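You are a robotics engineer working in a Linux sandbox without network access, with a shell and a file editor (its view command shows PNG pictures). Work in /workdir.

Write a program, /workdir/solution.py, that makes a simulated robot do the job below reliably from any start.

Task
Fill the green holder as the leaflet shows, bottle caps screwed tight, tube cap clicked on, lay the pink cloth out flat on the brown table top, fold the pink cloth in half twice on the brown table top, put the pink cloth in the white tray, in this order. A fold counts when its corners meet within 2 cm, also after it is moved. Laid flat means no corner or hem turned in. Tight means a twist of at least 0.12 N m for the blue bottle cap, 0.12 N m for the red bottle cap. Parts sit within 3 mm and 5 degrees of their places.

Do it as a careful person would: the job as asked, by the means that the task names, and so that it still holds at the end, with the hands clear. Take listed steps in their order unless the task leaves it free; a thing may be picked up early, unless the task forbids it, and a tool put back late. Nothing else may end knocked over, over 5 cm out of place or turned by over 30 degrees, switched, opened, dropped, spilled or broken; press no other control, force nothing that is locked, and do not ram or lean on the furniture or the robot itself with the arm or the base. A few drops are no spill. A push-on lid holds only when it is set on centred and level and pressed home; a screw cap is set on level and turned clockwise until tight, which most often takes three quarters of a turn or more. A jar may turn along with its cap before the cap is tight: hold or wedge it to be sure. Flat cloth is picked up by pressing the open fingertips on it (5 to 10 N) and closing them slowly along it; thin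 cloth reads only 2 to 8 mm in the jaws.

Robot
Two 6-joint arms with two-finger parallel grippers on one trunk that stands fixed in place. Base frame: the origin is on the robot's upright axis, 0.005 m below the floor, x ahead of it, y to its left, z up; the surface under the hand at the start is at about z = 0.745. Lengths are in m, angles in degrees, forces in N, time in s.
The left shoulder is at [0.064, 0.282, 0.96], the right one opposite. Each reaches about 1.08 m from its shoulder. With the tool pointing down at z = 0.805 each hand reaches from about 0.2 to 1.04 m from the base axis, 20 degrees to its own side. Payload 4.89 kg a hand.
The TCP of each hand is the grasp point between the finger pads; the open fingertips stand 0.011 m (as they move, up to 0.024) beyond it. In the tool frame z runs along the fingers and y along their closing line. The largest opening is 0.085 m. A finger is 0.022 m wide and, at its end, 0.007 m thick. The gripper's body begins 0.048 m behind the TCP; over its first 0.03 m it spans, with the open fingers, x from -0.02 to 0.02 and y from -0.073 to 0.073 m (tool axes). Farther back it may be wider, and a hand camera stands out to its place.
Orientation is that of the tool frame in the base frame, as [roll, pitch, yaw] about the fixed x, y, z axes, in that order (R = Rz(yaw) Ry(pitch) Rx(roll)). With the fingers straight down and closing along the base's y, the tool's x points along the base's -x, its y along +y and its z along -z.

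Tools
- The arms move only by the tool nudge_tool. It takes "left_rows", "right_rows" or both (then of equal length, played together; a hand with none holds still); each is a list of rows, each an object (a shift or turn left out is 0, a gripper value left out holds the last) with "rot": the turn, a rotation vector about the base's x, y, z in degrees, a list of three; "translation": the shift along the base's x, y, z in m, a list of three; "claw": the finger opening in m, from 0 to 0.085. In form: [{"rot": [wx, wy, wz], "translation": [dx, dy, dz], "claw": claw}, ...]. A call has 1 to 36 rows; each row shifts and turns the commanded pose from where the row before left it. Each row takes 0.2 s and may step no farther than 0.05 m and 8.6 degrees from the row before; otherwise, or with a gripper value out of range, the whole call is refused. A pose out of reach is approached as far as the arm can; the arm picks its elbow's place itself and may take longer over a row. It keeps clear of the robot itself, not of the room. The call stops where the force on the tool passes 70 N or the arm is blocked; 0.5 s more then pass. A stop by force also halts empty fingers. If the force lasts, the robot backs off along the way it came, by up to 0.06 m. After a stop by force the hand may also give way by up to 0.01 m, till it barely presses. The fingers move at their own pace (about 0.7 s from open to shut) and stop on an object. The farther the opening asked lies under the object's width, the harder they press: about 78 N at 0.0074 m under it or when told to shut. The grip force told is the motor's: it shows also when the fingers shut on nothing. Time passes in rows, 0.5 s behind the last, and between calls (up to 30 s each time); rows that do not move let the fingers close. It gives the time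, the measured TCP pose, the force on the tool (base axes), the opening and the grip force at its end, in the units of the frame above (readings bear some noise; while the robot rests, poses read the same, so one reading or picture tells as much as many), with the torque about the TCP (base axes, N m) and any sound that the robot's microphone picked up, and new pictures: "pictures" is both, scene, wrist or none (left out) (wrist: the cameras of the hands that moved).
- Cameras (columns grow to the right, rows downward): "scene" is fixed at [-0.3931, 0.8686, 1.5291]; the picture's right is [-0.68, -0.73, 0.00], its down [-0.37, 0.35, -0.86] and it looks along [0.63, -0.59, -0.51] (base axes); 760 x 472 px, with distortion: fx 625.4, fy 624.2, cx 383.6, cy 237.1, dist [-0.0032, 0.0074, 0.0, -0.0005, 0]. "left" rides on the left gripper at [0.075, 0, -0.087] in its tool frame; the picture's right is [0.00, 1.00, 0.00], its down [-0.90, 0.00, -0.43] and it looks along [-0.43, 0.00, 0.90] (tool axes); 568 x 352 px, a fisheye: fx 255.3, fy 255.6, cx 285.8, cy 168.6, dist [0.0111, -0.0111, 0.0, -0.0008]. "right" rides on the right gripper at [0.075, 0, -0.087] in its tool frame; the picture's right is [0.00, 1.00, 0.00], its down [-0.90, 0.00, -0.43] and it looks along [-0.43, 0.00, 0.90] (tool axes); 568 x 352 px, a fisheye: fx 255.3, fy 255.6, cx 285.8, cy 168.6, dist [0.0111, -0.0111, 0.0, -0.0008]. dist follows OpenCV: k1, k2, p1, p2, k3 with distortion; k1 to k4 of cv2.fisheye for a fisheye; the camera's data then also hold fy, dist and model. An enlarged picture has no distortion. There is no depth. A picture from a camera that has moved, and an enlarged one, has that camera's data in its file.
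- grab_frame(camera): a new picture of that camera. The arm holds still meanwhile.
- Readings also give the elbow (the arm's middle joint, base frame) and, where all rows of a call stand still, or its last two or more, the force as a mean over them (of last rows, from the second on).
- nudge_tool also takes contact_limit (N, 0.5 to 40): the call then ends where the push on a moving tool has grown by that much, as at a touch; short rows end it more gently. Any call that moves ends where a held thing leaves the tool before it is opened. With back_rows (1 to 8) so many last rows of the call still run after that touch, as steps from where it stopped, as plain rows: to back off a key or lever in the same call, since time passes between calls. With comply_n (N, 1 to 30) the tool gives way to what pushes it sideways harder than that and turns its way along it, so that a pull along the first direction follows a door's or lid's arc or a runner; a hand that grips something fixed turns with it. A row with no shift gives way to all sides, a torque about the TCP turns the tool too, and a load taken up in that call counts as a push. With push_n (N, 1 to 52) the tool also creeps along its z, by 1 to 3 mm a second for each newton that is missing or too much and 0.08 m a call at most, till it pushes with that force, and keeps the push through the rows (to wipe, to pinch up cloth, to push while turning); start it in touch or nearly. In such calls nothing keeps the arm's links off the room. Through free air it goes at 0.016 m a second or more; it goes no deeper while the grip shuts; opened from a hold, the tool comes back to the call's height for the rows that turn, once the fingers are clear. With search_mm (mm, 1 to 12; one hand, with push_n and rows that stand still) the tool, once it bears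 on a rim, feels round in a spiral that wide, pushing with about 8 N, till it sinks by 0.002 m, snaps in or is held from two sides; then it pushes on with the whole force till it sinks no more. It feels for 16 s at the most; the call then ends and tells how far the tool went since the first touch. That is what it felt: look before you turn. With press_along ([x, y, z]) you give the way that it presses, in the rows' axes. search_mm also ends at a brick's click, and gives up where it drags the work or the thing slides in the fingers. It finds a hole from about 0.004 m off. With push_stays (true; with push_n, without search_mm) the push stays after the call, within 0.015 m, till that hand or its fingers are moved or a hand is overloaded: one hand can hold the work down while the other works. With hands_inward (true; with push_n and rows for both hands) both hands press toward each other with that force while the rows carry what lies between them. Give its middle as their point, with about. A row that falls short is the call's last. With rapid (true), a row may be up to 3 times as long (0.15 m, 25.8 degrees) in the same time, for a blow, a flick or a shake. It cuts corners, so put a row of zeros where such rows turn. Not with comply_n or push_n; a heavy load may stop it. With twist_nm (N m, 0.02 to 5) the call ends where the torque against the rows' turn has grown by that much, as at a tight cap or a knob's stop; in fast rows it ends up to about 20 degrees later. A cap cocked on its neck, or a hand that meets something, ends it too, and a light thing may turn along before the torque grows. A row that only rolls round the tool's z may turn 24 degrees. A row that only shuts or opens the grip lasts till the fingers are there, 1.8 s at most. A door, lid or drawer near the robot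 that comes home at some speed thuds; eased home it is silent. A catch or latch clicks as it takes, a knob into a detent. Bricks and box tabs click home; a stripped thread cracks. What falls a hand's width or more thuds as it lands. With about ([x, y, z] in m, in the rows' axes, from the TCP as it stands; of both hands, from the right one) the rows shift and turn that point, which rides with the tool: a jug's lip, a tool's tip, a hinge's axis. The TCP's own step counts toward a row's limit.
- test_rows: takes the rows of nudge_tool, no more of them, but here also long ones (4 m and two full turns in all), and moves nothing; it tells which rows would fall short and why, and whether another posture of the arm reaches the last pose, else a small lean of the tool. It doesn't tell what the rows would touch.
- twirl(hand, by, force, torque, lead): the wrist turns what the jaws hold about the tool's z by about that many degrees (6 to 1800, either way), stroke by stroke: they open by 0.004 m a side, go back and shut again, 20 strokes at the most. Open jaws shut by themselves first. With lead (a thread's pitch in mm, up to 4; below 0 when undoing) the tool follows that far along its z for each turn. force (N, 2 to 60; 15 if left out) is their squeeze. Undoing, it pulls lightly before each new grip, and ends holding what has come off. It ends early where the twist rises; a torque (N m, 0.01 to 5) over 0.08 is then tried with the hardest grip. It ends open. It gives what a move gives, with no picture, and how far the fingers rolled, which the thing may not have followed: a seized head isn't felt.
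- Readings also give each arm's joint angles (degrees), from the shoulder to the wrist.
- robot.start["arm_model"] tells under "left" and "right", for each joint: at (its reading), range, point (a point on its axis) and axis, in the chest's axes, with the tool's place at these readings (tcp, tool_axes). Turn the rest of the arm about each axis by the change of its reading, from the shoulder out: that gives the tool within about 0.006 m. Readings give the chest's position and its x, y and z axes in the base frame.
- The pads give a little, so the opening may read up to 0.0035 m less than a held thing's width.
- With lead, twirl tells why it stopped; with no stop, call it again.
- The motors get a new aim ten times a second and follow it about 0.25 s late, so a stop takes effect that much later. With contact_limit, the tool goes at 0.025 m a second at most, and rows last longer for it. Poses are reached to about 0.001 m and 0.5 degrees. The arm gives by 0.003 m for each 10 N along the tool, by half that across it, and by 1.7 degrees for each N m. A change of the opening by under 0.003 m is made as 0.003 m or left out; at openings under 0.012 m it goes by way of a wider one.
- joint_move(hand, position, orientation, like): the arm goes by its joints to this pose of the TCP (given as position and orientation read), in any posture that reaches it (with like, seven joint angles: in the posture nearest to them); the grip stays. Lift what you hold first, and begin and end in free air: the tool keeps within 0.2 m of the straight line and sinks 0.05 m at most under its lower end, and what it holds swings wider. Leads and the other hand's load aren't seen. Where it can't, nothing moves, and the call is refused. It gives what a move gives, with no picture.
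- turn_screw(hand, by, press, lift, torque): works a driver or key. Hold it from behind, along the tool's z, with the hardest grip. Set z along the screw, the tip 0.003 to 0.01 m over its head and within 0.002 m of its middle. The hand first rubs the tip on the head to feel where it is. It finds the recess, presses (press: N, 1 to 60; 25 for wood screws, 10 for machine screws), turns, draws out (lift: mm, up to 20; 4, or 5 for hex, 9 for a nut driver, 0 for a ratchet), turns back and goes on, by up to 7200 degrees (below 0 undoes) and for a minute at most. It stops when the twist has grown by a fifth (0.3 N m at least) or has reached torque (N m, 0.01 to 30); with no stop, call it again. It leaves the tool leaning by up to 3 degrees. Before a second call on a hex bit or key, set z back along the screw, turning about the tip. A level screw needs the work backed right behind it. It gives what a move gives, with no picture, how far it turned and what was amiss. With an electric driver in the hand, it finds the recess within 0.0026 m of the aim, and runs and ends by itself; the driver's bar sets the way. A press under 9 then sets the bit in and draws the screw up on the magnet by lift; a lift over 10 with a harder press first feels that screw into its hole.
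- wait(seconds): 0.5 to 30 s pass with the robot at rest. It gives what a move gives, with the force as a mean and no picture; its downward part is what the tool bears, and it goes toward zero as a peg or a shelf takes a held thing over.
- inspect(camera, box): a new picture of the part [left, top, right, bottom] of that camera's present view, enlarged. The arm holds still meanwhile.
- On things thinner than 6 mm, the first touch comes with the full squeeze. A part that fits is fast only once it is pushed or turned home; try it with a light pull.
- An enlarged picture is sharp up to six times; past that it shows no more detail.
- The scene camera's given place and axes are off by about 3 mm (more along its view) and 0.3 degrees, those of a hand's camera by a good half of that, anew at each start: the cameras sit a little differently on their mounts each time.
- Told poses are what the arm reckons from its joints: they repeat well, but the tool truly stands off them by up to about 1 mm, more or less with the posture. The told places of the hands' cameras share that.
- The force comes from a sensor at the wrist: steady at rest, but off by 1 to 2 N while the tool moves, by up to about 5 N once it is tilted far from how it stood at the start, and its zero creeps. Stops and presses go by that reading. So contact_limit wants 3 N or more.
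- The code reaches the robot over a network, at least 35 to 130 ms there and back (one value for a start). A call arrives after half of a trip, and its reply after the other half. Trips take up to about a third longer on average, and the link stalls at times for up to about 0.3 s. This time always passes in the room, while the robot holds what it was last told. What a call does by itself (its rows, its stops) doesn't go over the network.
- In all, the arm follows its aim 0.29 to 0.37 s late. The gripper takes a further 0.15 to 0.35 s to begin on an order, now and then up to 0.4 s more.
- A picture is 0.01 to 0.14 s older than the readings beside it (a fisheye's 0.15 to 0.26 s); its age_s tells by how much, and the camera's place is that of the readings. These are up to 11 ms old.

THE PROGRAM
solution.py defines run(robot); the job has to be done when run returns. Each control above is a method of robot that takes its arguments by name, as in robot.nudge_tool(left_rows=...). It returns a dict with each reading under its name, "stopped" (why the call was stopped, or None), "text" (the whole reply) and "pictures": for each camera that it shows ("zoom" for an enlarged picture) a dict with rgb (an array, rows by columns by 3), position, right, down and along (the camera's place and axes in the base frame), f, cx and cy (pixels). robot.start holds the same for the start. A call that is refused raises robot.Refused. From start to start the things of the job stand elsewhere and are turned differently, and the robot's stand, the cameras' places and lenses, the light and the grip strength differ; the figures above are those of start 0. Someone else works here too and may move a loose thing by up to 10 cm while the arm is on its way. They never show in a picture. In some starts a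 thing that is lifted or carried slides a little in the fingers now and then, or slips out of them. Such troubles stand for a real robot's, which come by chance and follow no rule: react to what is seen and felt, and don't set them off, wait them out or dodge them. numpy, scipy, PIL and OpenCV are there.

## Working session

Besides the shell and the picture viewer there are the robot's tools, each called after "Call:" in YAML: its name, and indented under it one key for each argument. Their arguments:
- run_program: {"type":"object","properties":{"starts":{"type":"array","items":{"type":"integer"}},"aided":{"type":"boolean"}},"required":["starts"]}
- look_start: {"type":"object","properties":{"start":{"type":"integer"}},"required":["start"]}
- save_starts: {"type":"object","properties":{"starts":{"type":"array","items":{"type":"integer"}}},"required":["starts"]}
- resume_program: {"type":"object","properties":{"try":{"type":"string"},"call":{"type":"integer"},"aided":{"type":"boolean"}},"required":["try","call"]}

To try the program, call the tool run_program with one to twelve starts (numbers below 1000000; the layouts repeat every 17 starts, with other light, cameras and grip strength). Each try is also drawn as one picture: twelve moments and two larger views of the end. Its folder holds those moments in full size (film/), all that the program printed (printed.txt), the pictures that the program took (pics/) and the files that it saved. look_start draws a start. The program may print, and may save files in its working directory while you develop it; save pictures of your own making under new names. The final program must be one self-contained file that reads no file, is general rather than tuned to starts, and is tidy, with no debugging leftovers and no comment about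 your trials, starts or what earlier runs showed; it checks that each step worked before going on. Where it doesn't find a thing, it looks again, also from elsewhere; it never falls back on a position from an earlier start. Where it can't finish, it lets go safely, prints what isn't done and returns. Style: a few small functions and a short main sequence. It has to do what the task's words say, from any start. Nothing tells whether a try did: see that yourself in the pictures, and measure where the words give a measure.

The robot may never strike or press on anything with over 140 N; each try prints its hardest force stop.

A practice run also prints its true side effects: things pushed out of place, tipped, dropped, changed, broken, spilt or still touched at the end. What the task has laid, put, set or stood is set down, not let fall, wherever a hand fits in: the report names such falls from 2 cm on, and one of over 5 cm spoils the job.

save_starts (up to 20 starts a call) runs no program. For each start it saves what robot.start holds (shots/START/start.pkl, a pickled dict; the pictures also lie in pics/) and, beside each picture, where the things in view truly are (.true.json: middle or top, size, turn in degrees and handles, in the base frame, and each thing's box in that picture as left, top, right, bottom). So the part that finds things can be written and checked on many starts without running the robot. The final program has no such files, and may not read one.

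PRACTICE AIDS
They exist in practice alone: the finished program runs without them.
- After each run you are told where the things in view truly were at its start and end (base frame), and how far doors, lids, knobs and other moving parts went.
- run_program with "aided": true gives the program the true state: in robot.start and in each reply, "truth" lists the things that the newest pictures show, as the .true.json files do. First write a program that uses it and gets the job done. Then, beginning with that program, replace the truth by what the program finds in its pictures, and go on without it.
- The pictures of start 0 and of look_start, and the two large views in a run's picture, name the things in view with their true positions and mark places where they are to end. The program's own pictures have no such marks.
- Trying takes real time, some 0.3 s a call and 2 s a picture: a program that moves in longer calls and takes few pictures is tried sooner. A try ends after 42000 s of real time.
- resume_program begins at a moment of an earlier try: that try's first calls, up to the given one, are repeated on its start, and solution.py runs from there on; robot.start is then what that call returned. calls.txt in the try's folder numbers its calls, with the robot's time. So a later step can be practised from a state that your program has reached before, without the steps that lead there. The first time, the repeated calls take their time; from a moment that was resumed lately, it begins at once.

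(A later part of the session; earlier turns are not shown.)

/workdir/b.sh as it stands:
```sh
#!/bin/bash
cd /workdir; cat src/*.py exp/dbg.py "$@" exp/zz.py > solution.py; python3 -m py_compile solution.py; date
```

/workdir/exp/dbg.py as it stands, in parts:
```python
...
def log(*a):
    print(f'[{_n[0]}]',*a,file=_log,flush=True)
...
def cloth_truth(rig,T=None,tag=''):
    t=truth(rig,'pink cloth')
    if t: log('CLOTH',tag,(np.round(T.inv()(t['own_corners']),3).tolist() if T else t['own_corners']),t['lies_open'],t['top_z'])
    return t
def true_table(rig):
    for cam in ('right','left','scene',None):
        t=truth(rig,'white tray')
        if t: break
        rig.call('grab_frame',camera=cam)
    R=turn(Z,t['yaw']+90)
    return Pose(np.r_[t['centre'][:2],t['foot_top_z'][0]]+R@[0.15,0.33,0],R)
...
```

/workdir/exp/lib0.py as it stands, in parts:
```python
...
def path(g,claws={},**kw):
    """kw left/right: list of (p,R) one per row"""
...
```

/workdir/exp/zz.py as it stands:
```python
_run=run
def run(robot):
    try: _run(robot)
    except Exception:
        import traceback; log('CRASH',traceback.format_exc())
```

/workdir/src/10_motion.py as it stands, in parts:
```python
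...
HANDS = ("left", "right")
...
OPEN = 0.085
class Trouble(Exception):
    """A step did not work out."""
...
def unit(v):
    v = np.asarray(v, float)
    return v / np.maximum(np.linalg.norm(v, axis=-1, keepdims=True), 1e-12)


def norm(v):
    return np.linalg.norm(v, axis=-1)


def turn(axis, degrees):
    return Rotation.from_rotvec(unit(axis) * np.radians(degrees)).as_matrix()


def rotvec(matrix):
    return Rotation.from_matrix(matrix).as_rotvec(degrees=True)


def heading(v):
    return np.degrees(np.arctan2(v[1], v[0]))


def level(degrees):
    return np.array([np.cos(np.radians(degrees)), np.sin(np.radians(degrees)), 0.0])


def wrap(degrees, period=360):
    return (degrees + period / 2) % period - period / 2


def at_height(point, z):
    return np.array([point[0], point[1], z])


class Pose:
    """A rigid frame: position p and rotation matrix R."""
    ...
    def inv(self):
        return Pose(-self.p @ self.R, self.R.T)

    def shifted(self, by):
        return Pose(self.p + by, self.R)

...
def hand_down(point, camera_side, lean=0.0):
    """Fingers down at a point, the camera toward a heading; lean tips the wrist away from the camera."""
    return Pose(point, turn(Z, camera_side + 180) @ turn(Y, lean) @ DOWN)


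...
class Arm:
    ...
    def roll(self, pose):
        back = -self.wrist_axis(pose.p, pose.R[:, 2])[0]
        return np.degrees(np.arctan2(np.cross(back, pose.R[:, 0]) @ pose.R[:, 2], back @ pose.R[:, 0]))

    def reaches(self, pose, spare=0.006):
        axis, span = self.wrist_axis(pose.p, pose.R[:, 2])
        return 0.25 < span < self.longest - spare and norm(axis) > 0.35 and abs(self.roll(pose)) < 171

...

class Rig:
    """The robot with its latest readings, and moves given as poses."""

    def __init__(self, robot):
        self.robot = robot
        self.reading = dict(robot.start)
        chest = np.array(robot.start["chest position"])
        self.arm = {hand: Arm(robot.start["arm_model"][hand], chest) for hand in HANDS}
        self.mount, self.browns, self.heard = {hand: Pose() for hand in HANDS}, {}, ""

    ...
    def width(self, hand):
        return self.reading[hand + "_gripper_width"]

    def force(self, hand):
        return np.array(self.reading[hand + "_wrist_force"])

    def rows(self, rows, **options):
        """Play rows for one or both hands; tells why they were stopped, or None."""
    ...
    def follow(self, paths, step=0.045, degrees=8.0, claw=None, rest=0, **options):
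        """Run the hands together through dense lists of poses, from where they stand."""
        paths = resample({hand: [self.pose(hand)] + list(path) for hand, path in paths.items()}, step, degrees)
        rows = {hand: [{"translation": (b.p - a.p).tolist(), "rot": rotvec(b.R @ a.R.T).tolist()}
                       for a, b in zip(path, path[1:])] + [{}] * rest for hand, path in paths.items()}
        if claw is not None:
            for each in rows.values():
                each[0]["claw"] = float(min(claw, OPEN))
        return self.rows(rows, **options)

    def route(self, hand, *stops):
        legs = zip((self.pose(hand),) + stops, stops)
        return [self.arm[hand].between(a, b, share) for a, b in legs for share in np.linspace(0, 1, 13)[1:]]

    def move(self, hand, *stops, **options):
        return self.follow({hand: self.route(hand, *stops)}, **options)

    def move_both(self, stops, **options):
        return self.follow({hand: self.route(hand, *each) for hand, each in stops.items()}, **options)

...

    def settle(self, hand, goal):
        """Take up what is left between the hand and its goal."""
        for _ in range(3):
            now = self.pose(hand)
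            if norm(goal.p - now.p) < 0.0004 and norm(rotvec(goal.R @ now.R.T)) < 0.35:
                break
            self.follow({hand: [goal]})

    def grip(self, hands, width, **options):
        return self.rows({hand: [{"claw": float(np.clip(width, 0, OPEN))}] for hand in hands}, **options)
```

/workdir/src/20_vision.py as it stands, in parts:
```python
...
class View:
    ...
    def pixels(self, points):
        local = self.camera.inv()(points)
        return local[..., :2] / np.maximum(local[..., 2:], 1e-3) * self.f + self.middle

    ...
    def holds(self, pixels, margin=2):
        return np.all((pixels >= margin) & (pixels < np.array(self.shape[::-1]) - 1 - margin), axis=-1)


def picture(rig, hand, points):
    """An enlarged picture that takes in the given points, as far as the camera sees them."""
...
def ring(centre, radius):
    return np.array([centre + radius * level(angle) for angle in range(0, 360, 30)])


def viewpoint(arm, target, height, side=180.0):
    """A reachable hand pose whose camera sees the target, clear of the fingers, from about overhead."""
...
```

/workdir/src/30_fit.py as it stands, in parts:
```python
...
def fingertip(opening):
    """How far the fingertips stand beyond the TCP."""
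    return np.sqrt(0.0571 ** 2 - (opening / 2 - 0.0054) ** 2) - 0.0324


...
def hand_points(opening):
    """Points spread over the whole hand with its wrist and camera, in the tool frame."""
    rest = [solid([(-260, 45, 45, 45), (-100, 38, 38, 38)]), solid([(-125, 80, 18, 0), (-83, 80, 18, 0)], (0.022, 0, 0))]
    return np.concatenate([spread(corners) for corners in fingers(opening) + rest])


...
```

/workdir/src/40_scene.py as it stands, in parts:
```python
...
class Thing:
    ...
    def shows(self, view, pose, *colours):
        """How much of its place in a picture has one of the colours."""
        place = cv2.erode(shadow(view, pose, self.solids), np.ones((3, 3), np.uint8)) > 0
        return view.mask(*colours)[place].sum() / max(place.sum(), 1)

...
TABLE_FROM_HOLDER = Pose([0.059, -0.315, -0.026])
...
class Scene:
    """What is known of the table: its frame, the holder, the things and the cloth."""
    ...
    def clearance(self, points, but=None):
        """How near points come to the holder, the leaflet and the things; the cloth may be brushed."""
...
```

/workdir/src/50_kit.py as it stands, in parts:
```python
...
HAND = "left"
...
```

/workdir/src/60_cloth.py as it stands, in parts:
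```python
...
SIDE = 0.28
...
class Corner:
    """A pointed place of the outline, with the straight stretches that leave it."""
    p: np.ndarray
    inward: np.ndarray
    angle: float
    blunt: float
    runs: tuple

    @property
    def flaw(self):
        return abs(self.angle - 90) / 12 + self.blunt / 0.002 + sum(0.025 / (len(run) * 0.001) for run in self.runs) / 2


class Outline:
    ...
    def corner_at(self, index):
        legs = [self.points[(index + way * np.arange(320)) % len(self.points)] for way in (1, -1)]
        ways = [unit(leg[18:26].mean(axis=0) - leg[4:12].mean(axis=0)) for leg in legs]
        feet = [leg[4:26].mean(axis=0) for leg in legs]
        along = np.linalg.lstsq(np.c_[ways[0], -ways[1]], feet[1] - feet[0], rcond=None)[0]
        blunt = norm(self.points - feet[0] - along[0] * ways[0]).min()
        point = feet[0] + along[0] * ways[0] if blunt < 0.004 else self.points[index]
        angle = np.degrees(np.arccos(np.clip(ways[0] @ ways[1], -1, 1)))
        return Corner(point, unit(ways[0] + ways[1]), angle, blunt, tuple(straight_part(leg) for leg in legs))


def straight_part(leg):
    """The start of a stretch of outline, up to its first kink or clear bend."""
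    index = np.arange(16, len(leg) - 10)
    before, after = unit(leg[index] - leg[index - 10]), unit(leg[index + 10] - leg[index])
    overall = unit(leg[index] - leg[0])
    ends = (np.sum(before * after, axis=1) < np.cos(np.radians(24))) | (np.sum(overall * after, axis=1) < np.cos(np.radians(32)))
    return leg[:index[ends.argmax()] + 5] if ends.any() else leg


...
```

```bash
cd /workdir
python3 - <<'E'
p='src/60_cloth.py'; s=open(p).read()
s=s.replace('''    p: np.ndarray
    inward''','''    index: int
    p: np.ndarray
    inward''')
s=s.replace("return Corner(point,","return Corner(index, point,")
s=s.replace('''

def straight_part(leg):''','''
    def whole_edges(self):
        """Pairs of square corners, anticlockwise, with a straight side of the cloth between them; the best first."""
        found = []
        for a, b in itertools.permutations([corner for corner in self.corners if corner.flaw < 3.5], 2):
            side = np.roll(self.points, -a.index, axis=0)[:(b.index - a.index) % len(self.points)]
            bow = norm(np.cross(side - a.p, unit(b.p - a.p))).max()
            flaw = a.flaw + b.flaw + abs(norm(b.p - a.p) - SIDE) / 0.012 + bow / 0.008
            if flaw < 7.5 and abs(norm(b.p - a.p) - SIDE + 0.01) < 0.025:
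                found.append((flaw, a, b))
        return [pair for _, *pair in sorted(found, key=lambda each: each[0])]

    @property
    def flat(self):
        return len(self.whole_edges()) == 4 and self.area > 0.95 * SIDE ** 2


def straight_part(leg):''')
open(p,'w').write(s)
E
cat > src/70_spread.py <<'E'


# ---------------------------------------------------------------- handling the cloth

FRONT = -0.34
LANE = -0.02
PINCH = 0.04
INSET = 0.02


def park(rig, scene, *hands):
    aside = {"left": 0.3, "right": -0.36}
    rig.move_both({hand: (at_least(rig.pose(hand), scene.z + 0.17), hand_down(scene.table([-0.3, aside[hand], 0.25]), 180))
                   for hand in hands})


def at_least(pose, z):
    return pose.shifted(Z * max(0, z - pose.p[2]))


def see_cloth(rig, scene, spot=(-0.17, LANE)):
    """The cloth's outline from above."""
    target = scene.table([*spot, 0])
    for height, radius in ((0.38, 0.24), (0.5, 0.4)):
        rig.move(HAND, at_least(rig.pose(HAND), scene.z + 0.12), viewpoint(rig.arm[HAND], target, height), claw=OPEN, rest=1)
        view = picture(rig, HAND, ring(target, radius))
        outline = cloth_in(view, scene.z)
        if outline and view.holds(view.pixels(outline.points)).all():
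            break
    if not outline:
        raise Trouble("the pink cloth was not found")
    return outline


def stance(rig, scene, hand, point, side):
    """The most upright pose with the fingertips at a point and the camera to a side, and what it costs."""
    for lean in (0, 10, -10, 20, -20, 30, -30, 40, -40):
        pose = hand_down(point, side, lean)
        pose = pose.shifted(0.009 * abs(np.sin(np.radians(lean))) * Z - pose.R[:, 2] * fingertip(0))
        if all(rig.arm[hand].reaches(pose.shifted(Z * up)) for up in (0, 0.05)) and scene.clearance(pose(hand_points(PINCH))) > 0.005:
            return pose, abs(lean) + abs(rig.arm[hand].roll(pose)) / 20
    return None, np.inf


def courses(rig, scene, marks, flips=None):
    """Poses for the hands through marks (fingertip point, heading of the pinched ridge), without winding the wrists."""
    options = []
    for hand, each in marks.items():
        options.append([])
        for flip in (flips or {}).get(hand, (0, 180)):
            poses, costs = zip(*(stance(rig, scene, hand, point, ridge + flip) for point, ridge in each))
            if np.isfinite(sum(costs)) and np.all(abs(np.diff([rig.arm[hand].roll(pose) for pose in poses])) < 170):
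                options[-1].append((np.mean(costs), poses))
    for choice in sorted(itertools.product(*options), key=lambda choice: sum(cost for cost, _ in choice)):
        if len(choice) == 1 or min(map(hand_gap, choice[0][1], choice[1][1])) > 0.012:
            return {hand: poses for hand, (_, poses) in zip(marks, choice)}
    raise Trouble("the hands cannot get at the cloth")


def hand_gap(one, other):
    points = hand_points(PINCH)[::3]
    return KDTree(one(points)).query(other(points))[0].min()


def holds_cloth(rig, hands):
    return all(0.0007 < rig.width(hand) < 0.014 for hand in hands)


def pinch(rig, scene, poses, opening=PINCH):
    """Press the open fingertips on the cloth, shut them along it and lift it a little."""
    rig.move_both({hand: (at_least(rig.pose(hand), scene.z + 0.12), pose.shifted(Z * 0.1), pose.shifted(Z * 0.003))
                   for hand, pose in poses.items()}, claw=opening)
    closing = [{}] * 3 + [{"claw": opening * share} for share in (2 / 3, 1 / 3, 0, 0, 0)]
    rig.rows({hand: closing for hand in poses}, push_n=7)
    rig.follow({hand: [rig.pose(hand).shifted(Z * 0.02)] for hand in poses}, step=0.01, claw=0)
    if not holds_cloth(rig, poses):
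        raise Trouble("the cloth was not caught")


def draw(rig, ways, **options):
    """Take the pinched cloth through poses."""
    stopped = rig.move_both(ways, **options)
    if not holds_cloth(rig, ways):
        raise Trouble("the cloth has slipped out")
    return stopped


def release(rig, hands):
    rig.grip(hands, 0.03)
    rig.follow({hand: [rig.pose(hand).shifted(Z * 0.06)] for hand in hands}, step=0.02)


def abreast(scene, x, z, span, ridges, yaw=0.0, y=LANE):
    """Marks for both hands side by side, at a place in the table's frame."""
    frame = scene.table @ Pose([x, y, z], turn(Z, yaw))
    return {hand: (frame(Y * sign * span / 2), heading(frame.R[:, 0]) + ridge)
            for hand, sign, ridge in zip(HANDS, (1, -1), ridges)}


def by_hand(marks):
    return {hand: [mark[hand] for mark in marks] for hand in marks[0]}


def lay_by_edge(rig, scene, a, b):
    """Hang the cloth up by the corners of one side and draw it out flat, away from the robot or toward it."""
    outward = wrap(heading(b.p - a.p) - 90 - heading(scene.table.R[:, 0]))
    away = abs(outward) < 110
    corners, yaw = ((b, a), outward) if away else ((a, b), wrap(outward + 180))
    ridges, span = (-135, 135) if away else (-45, 45), SIDE - 0.046
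    x, y, _ = scene.table.inv()((a.p + b.p) / 2)
    marks = [{hand: (corner.p + corner.inward * INSET, heading(corner.inward)) for hand, corner in zip(HANDS, corners)},
             abreast(scene, (x - 0.2) / 2, 0.17, span - 0.01, ridges, yaw / 2, (y + LANE) / 2)]
    if away:
        places = [(-0.25, 0.31), (FRONT - 0.05, 0.29), (FRONT - 0.04, 0.05), (-0.2, 0.03), (-0.06, 0.004)]
    else:
        places = [(-0.12, 0.32), (-0.01, 0.3), (-0.03, 0.24), (-0.26, 0.04), (FRONT + 0.025, 0.004)]
    ways = courses(rig, scene, by_hand(marks + [abreast(scene, x, z, span, ridges) for x, z in places]))
    pinch(rig, scene, {hand: way[0] for hand, way in ways.items()})
    draw(rig, {hand: way[1:4] for hand, way in ways.items()}, rest=3)
    draw(rig, {hand: way[4:] for hand, way in ways.items()}, step=0.03)
    release(rig, HANDS)


def shake_out(rig, scene, outline):
    """Hang the cloth up by one corner, take it again near the lowest one and lay it down as a smooth triangle."""
    corner, along = outline.corners[0], heading(scene.table.R[:, 1])
    marks = [(scene.table([-0.18, y, z]), along) for y, z in ((LANE, 0.42), (LANE - 0.33, 0.04))]
    first, *way = courses(rig, scene, {"right": [(corner.p + corner.inward * INSET, heading(corner.inward))] + marks})["right"]
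    pinch(rig, scene, {"right": first})
    draw(rig, {"right": way[:1]}, rest=4)
    draw(rig, {"right": way[1:]}, step=0.03)
    held = rig.pose("right")
    tip = max(see_cloth(rig, scene).corners, key=lambda corner: norm(corner.p - held.p))
    run = max(tip.runs, key=len)
    back = min(len(run) - 15, 80)
    inward = unit(at_height(held.p - run[back], 0))
    span = np.hypot(SIDE, SIDE - back / 1000) - 0.052
    marks = [{"left": (run[back] + inward * INSET, heading(inward)), "right": (held(Z * fingertip(0)), along)}]
    marks += [abreast(scene, x, z, span - slack, (-90, 90)) for x, z, slack in (
        (-0.2, 0.18, 0.04), (-0.3, 0.28, 0), (FRONT - 0.06, 0.26, 0), (FRONT - 0.05, 0.05, 0), (-0.2, 0.03, 0), (-0.075, 0.006, 0))]
    ways = courses(rig, scene, by_hand(marks), {"right": [180 * (held.R[:, 0] @ level(along) < 0)]})
    pinch(rig, scene, {"left": ways["left"][0]})
    draw(rig, {hand: way[1:4] for hand, way in ways.items()}, rest=2)
    draw(rig, {hand: way[4:] for hand, way in ways.items()}, step=0.03)
    release(rig, HANDS)


def spread_cloth(rig, scene):
    """Lay the cloth out till its whole square shows."""
    reached = 0.0
    for _ in range(12):
        park(rig, scene, "right")
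        outline = see_cloth(rig, scene)
        if outline.flat:
            return outline
        edges = outline.whole_edges() if outline.area > min(reached + 0.004, 0.8 * SIDE ** 2) else []
        reached = outline.area if edges else 0.0
        try:
            if edges:
                lay_by_edge(rig, scene, *edges[0])
            else:
                shake_out(rig, scene, outline)
        except Trouble as trouble:
            print("Trying again:", trouble)
            release(rig, HANDS)
    raise Trouble("the pink cloth does not lie flat")
E
cat > exp/c0.py <<'E'

_pr=print
def print(*a,**k):
    if not k: log('PRINT',*a)
    _pr(*a,**k)
_S=[None]
def fake_scene(rig):
    T=true_table(rig); sc=Scene(T@TABLE_FROM_HOLDER.inv()); _S[0]=sc
    pickle.dump((T.p,T.R),open('T.pkl','wb')); log('TABLE',repr(T.p),heading(T.R[:,0])); return sc
def given_scene(p,yaw):
    _S[0]=Scene(Pose(p,turn(Z,yaw))@TABLE_FROM_HOLDER.inv()); return _S[0]
_ci=cloth_in
def cloth_in(v,z):
    o=_ci(v,z); T=_S[0].table
    im=np.ascontiguousarray(v.rgb[...,::-1]).astype(np.uint8)
    if o:
      for c in o.corners:
        u=v.pixels(c.p).round().astype(int); cv2.circle(im,tuple(map(int,u)),5,(0,0,255),1); cv2.putText(im,f'{c.flaw:.1f}',(int(u[0])+5,int(u[1])),0,0.6,(0,255,255),2)
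      log('OUTLINE v',v.id,'area',round(o.area/SIDE**2,3),'edges',[round(float(norm(a.p-b.p)),3) for a,b in o.whole_edges()],[(T.inv()(c.p)[:2].round(3).tolist(),round(c.angle),round(float(c.blunt)*1000,1),[len(r) for r in c.runs]) for c in o.corners[:5]])
    cv2.imwrite(f'c{v.id:03d}.jpg',im)
    return o
_sc=see_cloth
def see_cloth(rig,scene,*a,**k):
    _S[0]=scene; o=_sc(rig,scene,*a,**k); cloth_truth(rig,scene.table); return o
def _wrapf(name):
    f=globals()[name]
    def g(*a,**k):
        log('>>',name); return f(*a,**k)
    globals()[name]=g
for _nm in ('lay_by_edge','shake_out'): _wrapf(_nm)
_pinch=pinch
def pinch(rig,scene,poses,*a,**k):
    try: _pinch(rig,scene,poses,*a,**k)
    finally: log('PINCH',[(h,rig.width(h),rig.force(h).round(1).tolist(),round(rig.arm[h].roll(p)),round(np.degrees(np.arccos(min(1,-p.R[2,2]))))) for h,p in poses.items()])
_draw=draw
SNAP=[False]
def draw(rig,ways,**k):
    if SNAP[0]: k['pictures']='scene'
    try: return _draw(rig,ways,**k)
    finally: log('DRAW',[(h,rig.width(h),rig.force(h).round(1).tolist(),round(float(norm(rig.pose(h).p-w[-1].p)),4)) for h,w in ways.items()])
E
cat > exp/f1.py <<'E'
def run(robot):
    rig=Rig(robot); scene=fake_scene(rig); SNAP[0]=True
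    spread_cloth(rig,scene); log('END')
E
cat > cm.py <<'E'
import cv2,glob,sys,numpy as np
# cm.py RUNGLOB [cols w] [pattern]: montage of cloth views
cols=int(sys.argv[2]) if len(sys.argv)>2 else 5; w=int(sys.argv[3]) if len(sys.argv)>3 else 300
pat=sys.argv[4] if len(sys.argv)>4 else 'c*.jpg'
ims=[]
for d in sorted(glob.glob('runs/'+sys.argv[1])):
  for f in sorted(glob.glob(d+'/'+pat)):
    i=cv2.imread(f); s=w/max(i.shape[:2]); i=cv2.resize(i,None,fx=s,fy=s,interpolation=cv2.INTER_AREA)
    c=np.zeros((int(w*(0.63 if 'scene' in pat else 1))+1,w+1,3),np.uint8); i=i[:c.shape[0],:c.shape[1]]; c[:i.shape[0],:i.shape[1]]=i
    cv2.putText(c,d.split('start')[1]+':'+f.split('/')[-1][:4],(3,14),0,.5,(255,255,0),1); ims.append(c)
ims+=[ims[0]*0]*(-len(ims)%cols)
cv2.imwrite('m.png',np.vstack([np.hstack(ims[i:i+cols]) for i in range(0,len(ims),cols)]))
E
sed -i 's/for _ in range(12):\n        park/&/' src/70_spread.py
./b.sh exp/c0.py exp/f1.py
```

```text
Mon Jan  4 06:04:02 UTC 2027
```

```bash
cd /workdir; sed -i 's/for _ in range(12):/for _ in range(ROUNDS):/; s/^INSET = 0.02/INSET = 0.02\nROUNDS = 12/' src/70_spread.py; sed -i '1i ROUNDS=4' exp/f1.py; ./b.sh exp/c0.py exp/f1.py
```

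```text
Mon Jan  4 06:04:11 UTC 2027
```

Call:
run_program:
  starts: [5]
  aided: true

```text
start 5: the program ran to its end; ended at 54 s after 32 calls; force stops 0; side effects: none; picture: runs/020_start5/film.png
truly, at the start (base frame, m): cleaner dropper bottle middle [0.627, 0.224, 0.79], turned -103.0 degrees; anti-static dropper bottle middle [0.814, 0.061, 0.79], turned 144.0 degrees; yellow dusting brush middle [0.683, 0.193, 0.756], turned 83.0 degrees; purple swab tube middle [0.636, 0.083, 0.785], turned -5.0 degrees; orange dust blower middle [0.741, 0.437, 0.795], turned -173.0 degrees; teal polishing block middle [0.536, 0.228, 0.775], turned 164.0 degrees; blue bottle cap middle [0.587, 0.334, 0.761], turned 125.0 degrees; red bottle cap middle [0.704, 0.309, 0.761], turned 167.0 degrees; white tube cap middle [0.5, 0.098, 0.757], turned -20.0 degrees; pink cloth middle [0.777, -0.052, 0.767], its own corners [[0.792, 0.008, 0.75], [0.838, -0.08, 0.757], [0.817, -0.175, 0.75], [0.727, -0.027, 0.766]], 28% lying open; brown table top top [0.827, -0.087, 0.75], turned -93.0 degrees; tray top [0.662, -0.41, 0.753], turned -93.0 degrees; white tray middle [0.662, -0.41, 0.759], turned -93.0 degrees; wiping kit leaflet middle [0.973, 0.076, 0.882], turned -86.0 degrees
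truly, at the end (base frame, m): cleaner dropper bottle middle [0.627, 0.224, 0.79], turned -103.0 degrees; anti-static dropper bottle middle [0.814, 0.061, 0.79], turned 144.0 degrees; yellow dusting brush middle [0.683, 0.193, 0.756], turned 83.0 degrees; purple swab tube middle [0.636, 0.083, 0.785], turned -5.0 degrees; orange dust blower middle [0.741, 0.437, 0.795], turned -173.0 degrees; teal polishing block middle [0.536, 0.228, 0.775], turned 164.0 degrees; blue bottle cap middle [0.587, 0.334, 0.761], turned 125.0 degrees; red bottle cap middle [0.704, 0.309, 0.761], turned 167.0 degrees; white tube cap middle [0.5, 0.098, 0.757], turned -20.0 degrees; pink cloth middle [0.777, -0.052, 0.767], its own corners [[0.792, 0.008, 0.75], [0.838, -0.08, 0.757], [0.817, -0.175, 0.75], [0.727, -0.027, 0.766]], 28% lying open; brown table top top [0.827, -0.087, 0.75], turned -93.0 degrees; tray top [0.662, -0.41, 0.753], turned -93.0 degrees; white tray middle [0.662, -0.41, 0.759], turned -93.0 degrees; wiping kit leaflet middle [0.973, 0.076, 0.882], turned -86.0 degrees
Trying again: the cloth was not caught
Trying again: the cloth was not caught
Trying again: the cloth was not caught
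Trying again: the cloth was not caught
```

```bash
cd /workdir; head -20 runs/020_start5/log.txt | cut -c1-330; grep -h -A3 -m1 push_n runs/00[5-9]_start5/log.txt runs/010_start5/log.txt 2>/dev/null | cut -c1-330 | head
```

```text
[0] TABLE array([ 0.8291, -0.0883,  0.749 ]) -3.0000000000000004
[1]     t=2.1 w=2 nudge  r:[0.5104, -0.4322, 0.9993] [179.7, 0.2, 180.0] F[0.4, 0.0, 0.6] T[0.0, 0.05, 0.0] w0.0853 g0.0 
[2]     t=4.6 w=4 nudge  l:[0.708, -0.0893, 1.0339] [-178.2, -6.0, 179.8] F[0.2, 0.0, -0.4] T[0.01, 0.03, 0.01] w0.0853 g0.0 
[3] OUTLINE v 0 area 0.323 edges [] [([-0.005, -0.09], 89, 1.7, [88, 91]), ([0.013, 0.007], 99, 0.2, [21, 21]), ([-0.096, -0.085], 139, 0.5, [92, 91]), ([0.022, 0.043], 133, 0.6, [32, 28])]
[3] CLOTH  [[-0.042, 0.094, 0.001], [0.008, 0.009, 0.008], [-0.008, -0.087, 0.001], [-0.105, 0.056, 0.017]] 0.28 0.8
[3] >> shake_out
[4]     t=8.1 w=7 nudge  r:[0.7762, -0.1894, 0.8889] [-179.7, -0.3, 139.6] F[-0.2, -0.1, 0.1] T[0.01, -0.02, 0.01] w0.0403 g0.1 ['right hand out of reach, approached as far as the arm can: row 9 (row 9: the arm would meet the other arm; short by 0.009 m and 1.0 degrees)']
[5]     t=9.2 w=8 nudge {'push_n': 7} r:[0.7762, -0.1893, 0.8851] [-179.7, -0.3, 139.6] F[-0.2, -0.2, 0.1] T[0.03, -0.03, 0.02] w0.0403 g0.1 ["right hand out of reach, approached as far as the arm can: row 2 (row 2: the arm would meet the robot's body; short by 0.0 m and 0.0 degrees)"]
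[6]     t=11.3 w=10 nudge  r:[0.7762, -0.1894, 0.9046] [-179.7, -0.3, 139.6] F[0.2, -0.2, 0.4] T[0.02, 0.03, 0.0] w0.0 g43.7 
[6] PINCH [('right', 0.0, [0.2, -0.2, 0.4], 55, 0)]
[6] PRINT Trying again: the cloth was not caught
[7]     t=13.0 w=11 nudge  l:[0.7083, -0.0889, 1.0344] [-178.1, -6.0, 179.8] F[0.7, -0.6, -0.4] T[0.1, 0.11, 0.02] w0.0304 g0.1 r:[0.7765, -0.1897, 0.9046] [-179.7, -0.3, 139.6] F[0.0, -0.1, 0.7] T[0.01, 0.0, 0.0] w0.0299 g0.1 
[8]     t=14.5 w=12 nudge  l:[0.7065, -0.0883, 1.0859] [-178.0, -5.8, 179.8] F[0.3, -0.5, -0.6] T[0.08, 0.06, 0.0] w0.0304 g0.0 r:[0.7768, -0.1897, 0.9645] [-179.7, -0.3, 139.6] F[0.0, 0.2, -0.1] T[-0.02, -0.01, 0.01] w0.0299 g0.1 ['left hand out of reach, approached as far as the arm can: row 4 (row 4: joint 3 at its end (1 is 
[9]     t=17.1 w=14 nudge  r:[0.5099, -0.4321, 0.9985] [179.7, 0.1, 179.9] F[0.1, 0.1, 0.2] T[-0.03, 0.02, 0.01] w0.0299 g0.1 
[10]     t=19.0 w=15 nudge  l:[0.7086, -0.0897, 1.0346] [-177.8, -6.2, 179.8] F[0.1, 0.3, 0.6] T[-0.02, 0.01, 0.03] w0.0848 g0.0 
[11] OUTLINE v 1 area 0.322 edges [] [([-0.005, -0.09], 88, 2.1, [87, 93]), ([0.013, 0.007], 100, 0.5, [21, 21]), ([0.023, 0.045], 129, 1.0, [21, 27]), ([-0.095, -0.085], 144, 0.4, [91, 90])]
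[11] CLOTH  [[-0.042, 0.094, 0.001], [0.008, 0.009, 0.008], [-0.008, -0.087, 0.001], [-0.105, 0.056, 0.017]] 0.28 0.8
[11] >> shake_out
[12]     t=21.8 w=18 nudge  r:[0.7748, -0.1901, 0.888] [179.9, 0.0, 140.5] F[0.1, 0.2, 0.1] T[-0.04, 0.01, 0.02] w0.04 g0.1 ['right hand out of reach, approached as far as the arm can: row 9 (row 9: the arm would meet the other arm; short by 0.011 m and 1.0 degrees)']
[13]     t=22.6 w=20 nudge {'push_n': 7} r:[0.7753, -0.1904, 0.8879] [179.8, 0.0, 140.5] F[-0.2, 0.0, 0.3] T[0.0, -0.02, 0.0] w0.04 g0.1 ["right hand out of reach, approached as far as the arm can: row 1 (row 1: the arm would meet the robot's body; short by 0.0 m and 0.0 degrees)"]
[4]     t=8.5 w=13 nudge {'push_n': 7} r:[0.8102, -0.1564, 0.7783] [-179.9, 0.0, 107.8] F[-2.4, -2.1, 9.3] T[-0.09, 0.04, 0.02] w0.0023 g54.2 
[5]     t=9.8 w=16 nudge  r:[0.811, -0.156, 0.8037] [-179.9, 0.0, 107.8] F[-0.3, -0.1, 0.1] T[0.02, -0.05, 0.01] w0.0021 g52.4 
[6]     t=12.4 w=24 nudge  r:[0.6273, -0.1078, 1.1984] [-179.8, 0.1, 87.4] F[0.3, -0.1, -0.5] T[0.0, 0.02, 0.06] w0.0021 g52.2 
[7]     t=14.7 w=30 nudge {'pictures': 'wrist'} r:[0.6324, -0.028, 1.1692] [179.7, -0.2, 87.0] F[-0.3, 0.1, -0.2] T[-0.02, -0.05, 0.07] w0.0021 g53.2 
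--
[5]     t=17.9 w=22 nudge {'push_n': 7} r:[0.8035, -0.1638, 0.7746] [179.8, 0.1, 133.9] F[-0.1, 0.5, 7.7] T[0.08, 0.0, 0.03] w0.0021 g64.3 
[6]     t=19.2 w=26 nudge  r:[0.8029, -0.1638, 0.7908] [179.8, 0.1, 134.0] F[0.2, 0.0, -0.2] T[-0.01, 0.04, 0.01] w0.0021 g63.8 
[7]     t=22.7 w=37 nudge  r:[0.6582, -0.1098, 1.1888] [179.9, -0.3, 86.8] F[0.0, 0.1, 0.0] T[-0.01, 0.0, 0.09] w0.0021 g63.8 
[8]     t=26.8 w=50 nudge  r:[0.6204, -0.4379, 0.81] [-179.9, 0.2, 87.1] F[-0.1, 0.2, 0.0] T[0.0, -0.02, 0.08] w0.0021 g63.7 
```

```bash
cd /workdir; grep -rh "test_" runs/*/log.txt | head -3 | cut -c1-500; cat > exp/f2.py <<'E'
def run(robot):
    rig=Rig(robot); scene=fake_scene(rig)
    T=scene.table
    def rows(hand,poses):
        ps=[rig.pose(hand)]+poses
        return [{"translation": (b.p - a.p).tolist(), "rot": rotvec(b.R @ a.R.T).tolist()} for a,b in zip(ps,ps[1:])]
    for name,l,r in (('ok',[(-0.2,0.1,180)],[(-0.2,-0.14,180)]),('near',[(-0.2,0.03,90)],[(-0.2,-0.08,270)]),('near2',[(-0.2,0.02,90)],[(-0.2,-0.07,270)]),('near3',[(-0.2,0.05,90)],[(-0.2,-0.08,270)]),('near4',[(-0.2,0.07,90)],[(-0.2,-0.08,270)]),
                     ('line',[(-0.06,0.0,180)],[(-0.31,0.0,180)]),('line2',[(-0.31,0.0,180)],[(-0.06,0.0,180)]),('line3',[(-0.2,0.0,90)],[(-0.31,0.0,270)]),('line4',[(-0.31,-0.1,90)],[(-0.06,0.1,270)])):
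        t=time.time()
        rep=robot.test_rows(left_rows=rows('left',[hand_down(T([x,y,0.2]),s) for x,y,s in l]+[hand_down(T([x,y,0.03]),s) for x,y,s in l]),right_rows=rows('right',[hand_down(T([x,y,0.2]),s) for x,y,s in r]+[hand_down(T([x,y,0.03]),s) for x,y,s in r]))
        log(name,round(time.time()-t,1),{k:v for k,v in rep.items() if k!='pictures'})
E
./b.sh exp/c0.py exp/f2.py
```

```text
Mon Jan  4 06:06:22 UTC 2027
```

Call:
run_program:
  starts: [5]
  aided: true

```text
start 5: the program ran to its end; ended at 1 s after 9 calls; force stops 0; side effects: none; picture: runs/021_start5/film.png
truly, at the start (base frame, m): cleaner dropper bottle middle [0.627, 0.224, 0.79], turned -103.0 degrees; anti-static dropper bottle middle [0.814, 0.061, 0.79], turned 144.0 degrees; yellow dusting brush middle [0.683, 0.193, 0.756], turned 83.0 degrees; purple swab tube middle [0.636, 0.083, 0.785], turned -5.0 degrees; orange dust blower middle [0.741, 0.437, 0.795], turned -173.0 degrees; teal polishing block middle [0.536, 0.228, 0.775], turned 164.0 degrees; blue bottle cap middle [0.587, 0.334, 0.761], turned 125.0 degrees; red bottle cap middle [0.704, 0.309, 0.761], turned 167.0 degrees; white tube cap middle [0.5, 0.098, 0.757], turned -20.0 degrees; pink cloth middle [0.777, -0.052, 0.767], its own corners [[0.792, 0.008, 0.75], [0.838, -0.08, 0.757], [0.817, -0.175, 0.75], [0.727, -0.027, 0.766]], 28% lying open; brown table top top [0.827, -0.087, 0.75], turned -93.0 degrees; tray top [0.662, -0.41, 0.753], turned -93.0 degrees; white tray middle [0.662, -0.41, 0.759], turned -93.0 degrees; wiping kit leaflet middle [0.973, 0.076, 0.882], turned -86.0 degrees
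truly, at the end (base frame, m): cleaner dropper bottle middle [0.627, 0.224, 0.79], turned -103.0 degrees; anti-static dropper bottle middle [0.814, 0.061, 0.79], turned 144.0 degrees; yellow dusting brush middle [0.683, 0.193, 0.756], turned 83.0 degrees; purple swab tube middle [0.636, 0.083, 0.785], turned -5.0 degrees; orange dust blower middle [0.741, 0.437, 0.795], turned -173.0 degrees; teal polishing block middle [0.536, 0.228, 0.775], turned 164.0 degrees; blue bottle cap middle [0.587, 0.334, 0.761], turned 125.0 degrees; red bottle cap middle [0.704, 0.309, 0.761], turned 167.0 degrees; white tube cap middle [0.5, 0.098, 0.757], turned -20.0 degrees; pink cloth middle [0.777, -0.052, 0.767], its own corners [[0.792, 0.008, 0.75], [0.838, -0.08, 0.757], [0.817, -0.175, 0.75], [0.727, -0.027, 0.766]], 28% lying open; brown table top top [0.827, -0.087, 0.75], turned -93.0 degrees; tray top [0.662, -0.41, 0.753], turned -93.0 degrees; white tray middle [0.662, -0.41, 0.759], turned -93.0 degrees; wiping kit leaflet middle [0.973, 0.076, 0.882], turned -86.0 degrees
```

```bash
cd /workdir; cut -c1-700 runs/021_start5/log.txt
```

```text
[0] TABLE array([ 0.8291, -0.0883,  0.749 ]) -3.0000000000000004
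[0] ok 0.3 {'stopped': None, 'text': 'every row is in reach', 'every row is in reach': '', 'truth': [{'name': 'cleaner dropper bottle', 'centre': [0.627, 0.224, 0.79], 'size': [0.038, 0.024, 0.081], 'yaw': -103.0, 'tilt': 0, 'foot_top_z': [0.749, 0.83]}, {'name': 'anti-static dropper bottle', 'centre': [0.814, 0.061, 0.79], 'size': [0.03, 0.022, 0.081], 'yaw': 144.0, 'tilt': 0, 'foot_top_z': [0.749, 0.83]}, {'name': 'yellow dusting brush', 'centre': [0.683, 0.193, 0.756], 'size': [0.014, 0.016, 0.115], 'yaw': 83.0, 'tilt': 90, 'foot_top_z': [0.749, 0.763]}, {'name': 'purple swab tube', 'centre': [0.636, 0.083, 0.785], 'size': [0.022, 0.022, 0.072], 'yaw': -5.0, 'tilt': 0, 'foot_top_z': [0.74
[0] near 0.1 {'stopped': None, 'text': 'every row is in reach', 'every row is in reach': '', 'truth': [{'name': 'cleaner dropper bottle', 'centre': [0.627, 0.224, 0.79], 'size': [0.038, 0.024, 0.081], 'yaw': -103.0, 'tilt': 0, 'foot_top_z': [0.749, 0.83]}, {'name': 'anti-static dropper bottle', 'centre': [0.814, 0.061, 0.79], 'size': [0.03, 0.022, 0.081], 'yaw': 144.0, 'tilt': 0, 'foot_top_z': [0.749, 0.83]}, {'name': 'yellow dusting brush', 'centre': [0.683, 0.193, 0.756], 'size': [0.014, 0.016, 0.115], 'yaw': 83.0, 'tilt': 90, 'foot_top_z': [0.749, 0.763]}, {'name': 'purple swab tube', 'centre': [0.636, 0.083, 0.785], 'size': [0.022, 0.022, 0.072], 'yaw': -5.0, 'tilt': 0, 'foot_top_z': [0.
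[0] near2 0.1 {'stopped': None, 'text': 'every row is in reach', 'every row is in reach': '', 'truth': [{'name': 'cleaner dropper bottle', 'centre': [0.627, 0.224, 0.79], 'size': [0.038, 0.024, 0.081], 'yaw': -103.0, 'tilt': 0, 'foot_top_z': [0.749, 0.83]}, {'name': 'anti-static dropper bottle', 'centre': [0.814, 0.061, 0.79], 'size': [0.03, 0.022, 0.081], 'yaw': 144.0, 'tilt': 0, 'foot_top_z': [0.749, 0.83]}, {'name': 'yellow dusting brush', 'centre': [0.683, 0.193, 0.756], 'size': [0.014, 0.016, 0.115], 'yaw': 83.0, 'tilt': 90, 'foot_top_z': [0.749, 0.763]}, {'name': 'purple swab tube', 'centre': [0.636, 0.083, 0.785], 'size': [0.022, 0.022, 0.072], 'yaw': -5.0, 'tilt': 0, 'foot_top_z': [0
[0] near3 0.1 {'stopped': None, 'text': 'every row is in reach', 'every row is in reach': '', 'truth': [{'name': 'cleaner dropper bottle', 'centre': [0.627, 0.224, 0.79], 'size': [0.038, 0.024, 0.081], 'yaw': -103.0, 'tilt': 0, 'foot_top_z': [0.749, 0.83]}, {'name': 'anti-static dropper bottle', 'centre': [0.814, 0.061, 0.79], 'size': [0.03, 0.022, 0.081], 'yaw': 144.0, 'tilt': 0, 'foot_top_z': [0.749, 0.83]}, {'name': 'yellow dusting brush', 'centre': [0.683, 0.193, 0.756], 'size': [0.014, 0.016, 0.115], 'yaw': 83.0, 'tilt': 90, 'foot_top_z': [0.749, 0.763]}, {'name': 'purple swab tube', 'centre': [0.636, 0.083, 0.785], 'size': [0.022, 0.022, 0.072], 'yaw': -5.0, 'tilt': 0, 'foot_top_z': [0
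[0] near4 0.1 {'stopped': None, 'text': 'every row is in reach', 'every row is in reach': '', 'truth': [{'name': 'cleaner dropper bottle', 'centre': [0.627, 0.224, 0.79], 'size': [0.038, 0.024, 0.081], 'yaw': -103.0, 'tilt': 0, 'foot_top_z': [0.749, 0.83]}, {'name': 'anti-static dropper bottle', 'centre': [0.814, 0.061, 0.79], 'size': [0.03, 0.022, 0.081], 'yaw': 144.0, 'tilt': 0, 'foot_top_z': [0.749, 0.83]}, {'name': 'yellow dusting brush', 'centre': [0.683, 0.193, 0.756], 'size': [0.014, 0.016, 0.115], 'yaw': 83.0, 'tilt': 90, 'foot_top_z': [0.749, 0.763]}, {'name': 'purple swab tube', 'centre': [0.636, 0.083, 0.785], 'size': [0.022, 0.022, 0.072], 'yaw': -5.0, 'tilt': 0, 'foot_top_z': [0
[0] line 0.1 {'stopped': None, 'text': 'every row is in reach', 'every row is in reach': '', 'truth': [{'name': 'cleaner dropper bottle', 'centre': [0.627, 0.224, 0.79], 'size': [0.038, 0.024, 0.081], 'yaw': -103.0, 'tilt': 0, 'foot_top_z': [0.749, 0.83]}, {'name': 'anti-static dropper bottle', 'centre': [0.814, 0.061, 0.79], 'size': [0.03, 0.022, 0.081], 'yaw': 144.0, 'tilt': 0, 'foot_top_z': [0.749, 0.83]}, {'name': 'yellow dusting brush', 'centre': [0.683, 0.193, 0.756], 'size': [0.014, 0.016, 0.115], 'yaw': 83.0, 'tilt': 90, 'foot_top_z': [0.749, 0.763]}, {'name': 'purple swab tube', 'centre': [0.636, 0.083, 0.785], 'size': [0.022, 0.022, 0.072], 'yaw': -5.0, 'tilt': 0, 'foot_top_z': [0.
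[0] line2 0.2 {'stopped': None, 'text': 'every row is in reach', 'every row is in reach': '', 'truth': [{'name': 'cleaner dropper bottle', 'centre': [0.627, 0.224, 0.79], 'size': [0.038, 0.024, 0.081], 'yaw': -103.0, 'tilt': 0, 'foot_top_z': [0.749, 0.83]}, {'name': 'anti-static dropper bottle', 'centre': [0.814, 0.061, 0.79], 'size': [0.03, 0.022, 0.081], 'yaw': 144.0, 'tilt': 0, 'foot_top_z': [0.749, 0.83]}, {'name': 'yellow dusting brush', 'centre': [0.683, 0.193, 0.756], 'size': [0.014, 0.016, 0.115], 'yaw': 83.0, 'tilt': 90, 'foot_top_z': [0.749, 0.763]}, {'name': 'purple swab tube', 'centre': [0.636, 0.083, 0.785], 'size': [0.022, 0.022, 0.072], 'yaw': -5.0, 'tilt': 0, 'foot_top_z': [0
[0] line3 0.2 {'stopped': None, 'text': 'left hand would fall short: row 1, 2 (row 1: the arm would meet the other arm; short by 0.03 m and 8.0 degrees; another posture of the arm reaches the last pose)\nright hand would fall short: row 1, 2 (row 1: the arm would meet the other arm; short by 0.009 m and 5.0 degrees; another posture of the arm reaches the last pose)', 'left hand would fall short': 'row 1, 2 (row 1: the arm would meet the other arm; short by 0.03 m and 8.0 degrees; another posture of the arm reaches the last pose)', 'right hand would fall short': 'row 1, 2 (row 1: the arm would meet the other arm; short by 0.009 m and 5.0 degrees; another posture of the arm reaches the last po
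[0] line4 0.3 {'stopped': None, 'text': 'left hand would fall short: row 1, 2 (row 1: the arm would meet the other arm; short by 0.164 m and 33.0 degrees; no clear posture reaches the last pose from here; it does with the tool turned by [11.0, -11.0, 0.0] degrees about the base axes)\nright hand would fall short: row 1, 2 (row 1: the arm would meet the other arm; short by 0.106 m and 29.0 degrees; another posture of the arm reaches the last pose)', 'left hand would fall short': 'row 1, 2 (row 1: the arm would meet the other arm; short by 0.164 m and 33.0 degrees; no clear posture reaches the last pose from here; it does with the tool turned by [11.0, -11.0, 0.0] degrees about the base axes)'
```

```bash
cd /workdir; python3 - <<'E'
p='src/10_motion.py'; s=open(p).read()
s=s.replace('''class Rig:
''','''def rows_along(path):
    return [{"translation": (b.p - a.p).tolist(), "rot": rotvec(b.R @ a.R.T).tolist()} for a, b in zip(path, path[1:])]


class Rig:
''')
s=s.replace('''        rows = {hand: [{"translation": (b.p - a.p).tolist(), "rot": rotvec(b.R @ a.R.T).tolist()}
                       for a, b in zip(path, path[1:])] + [{}] * rest for hand, path in paths.items()}
''','''        rows = {hand: rows_along(path) + [{}] * rest for hand, path in paths.items()}
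''')
a=s.index('    def settle('); b=s.index('    def grip(')
s=s[:a]+'''    def can_move(self, stops):
        """Whether the arms would get through the poses, clear of each other."""
        rows = {hand + "_rows": rows_along([self.pose(hand)] + self.route(hand, *each)[3::4]) for hand, each in stops.items()}
        return "fall short" not in self.robot.test_rows(**rows)["text"]

'''+s[b:]
open(p,'w').write(s)
p='src/70_spread.py'; s=open(p).read()
s=s.replace('''        if len(choice) == 1 or min(map(hand_gap, choice[0][1], choice[1][1])) > 0.012:
            return {hand: poses for hand, (_, poses) in zip(marks, choice)}
''','''        ways = {hand: poses for hand, (_, poses) in zip(marks, choice)}
        if rig.can_move(ways):
            return ways
''')
a=s.index('def hand_gap'); b=s.index('def holds_cloth')
s=s[:a]+s[b:]
s=s.replace('''    corner, along = outline.corners[0], heading(scene.table.R[:, 1])
''','''    corner, along = outline.corners[0], heading(scene.table.R[:, 1])
    park(rig, scene, "left")
''')
s=s.replace('''    rig.follow({hand: [rig.pose(hand).shifted(Z * 0.06)] for hand in hands}, step=0.02)''','''    rig.follow({hand: [at_least(rig.pose(hand), scene.z + 0.09)] for hand in hands}, step=0.02)''')
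s=s.replace("def release(rig, hands)","def release(rig, scene, hands)").replace("release(rig, HANDS)","release(rig, scene, HANDS)")
open(p,'w').write(s)
E
./b.sh exp/c0.py exp/f1.py
```

```text
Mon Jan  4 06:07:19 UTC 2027
```

Call:
run_program:
  starts: [5]
  aided: true

```text
start 5: the program ran to its end; ended at 78 s after 38 calls; force stops 0; side effects: none; picture: runs/022_start5/film.png
truly, at the start (base frame, m): cleaner dropper bottle middle [0.627, 0.224, 0.79], turned -103.0 degrees; anti-static dropper bottle middle [0.814, 0.061, 0.79], turned 144.0 degrees; yellow dusting brush middle [0.683, 0.193, 0.756], turned 83.0 degrees; purple swab tube middle [0.636, 0.083, 0.785], turned -5.0 degrees; orange dust blower middle [0.741, 0.437, 0.795], turned -173.0 degrees; teal polishing block middle [0.536, 0.228, 0.775], turned 164.0 degrees; blue bottle cap middle [0.587, 0.334, 0.761], turned 125.0 degrees; red bottle cap middle [0.704, 0.309, 0.761], turned 167.0 degrees; white tube cap middle [0.5, 0.098, 0.757], turned -20.0 degrees; pink cloth middle [0.777, -0.052, 0.767], its own corners [[0.792, 0.008, 0.75], [0.838, -0.08, 0.757], [0.817, -0.175, 0.75], [0.727, -0.027, 0.766]], 28% lying open; brown table top top [0.827, -0.087, 0.75], turned -93.0 degrees; tray top [0.662, -0.41, 0.753], turned -93.0 degrees; white tray middle [0.662, -0.41, 0.759], turned -93.0 degrees; wiping kit leaflet middle [0.973, 0.076, 0.882], turned -86.0 degrees
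truly, at the end (base frame, m): cleaner dropper bottle middle [0.627, 0.224, 0.79], turned -103.0 degrees; anti-static dropper bottle middle [0.822, 0.058, 0.79], turned 147.0 degrees; yellow dusting brush middle [0.683, 0.193, 0.756], turned 83.0 degrees; purple swab tube middle [0.704, 0.126, 0.761], turned -69.0 degrees; orange dust blower middle [0.741, 0.437, 0.795], turned -173.0 degrees; teal polishing block middle [0.536, 0.228, 0.775], turned 164.0 degrees; blue bottle cap middle [0.587, 0.334, 0.761], turned 125.0 degrees; red bottle cap middle [0.704, 0.309, 0.761], turned 167.0 degrees; white tube cap middle [0.549, 0.094, 0.757], turned -30.0 degrees; pink cloth middle [0.698, -0.076, 0.756], its own corners [[0.735, 0.111, 0.782], [0.603, -0.038, 0.75], [0.757, -0.284, 0.766], [0.549, -0.086, 0.75]], 56% lying open; brown table top top [0.827, -0.087, 0.75], turned -93.0 degrees; tray top [0.662, -0.41, 0.753], turned -93.0 degrees; white tray middle [0.662, -0.41, 0.759], turned -93.0 degrees; wiping kit leaflet middle [0.973, 0.076, 0.882], turned -86.0 degrees
Trying again: the hands cannot get at the cloth
Trying again: the hands cannot get at the cloth
Trying again: the hands cannot get at the cloth
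```

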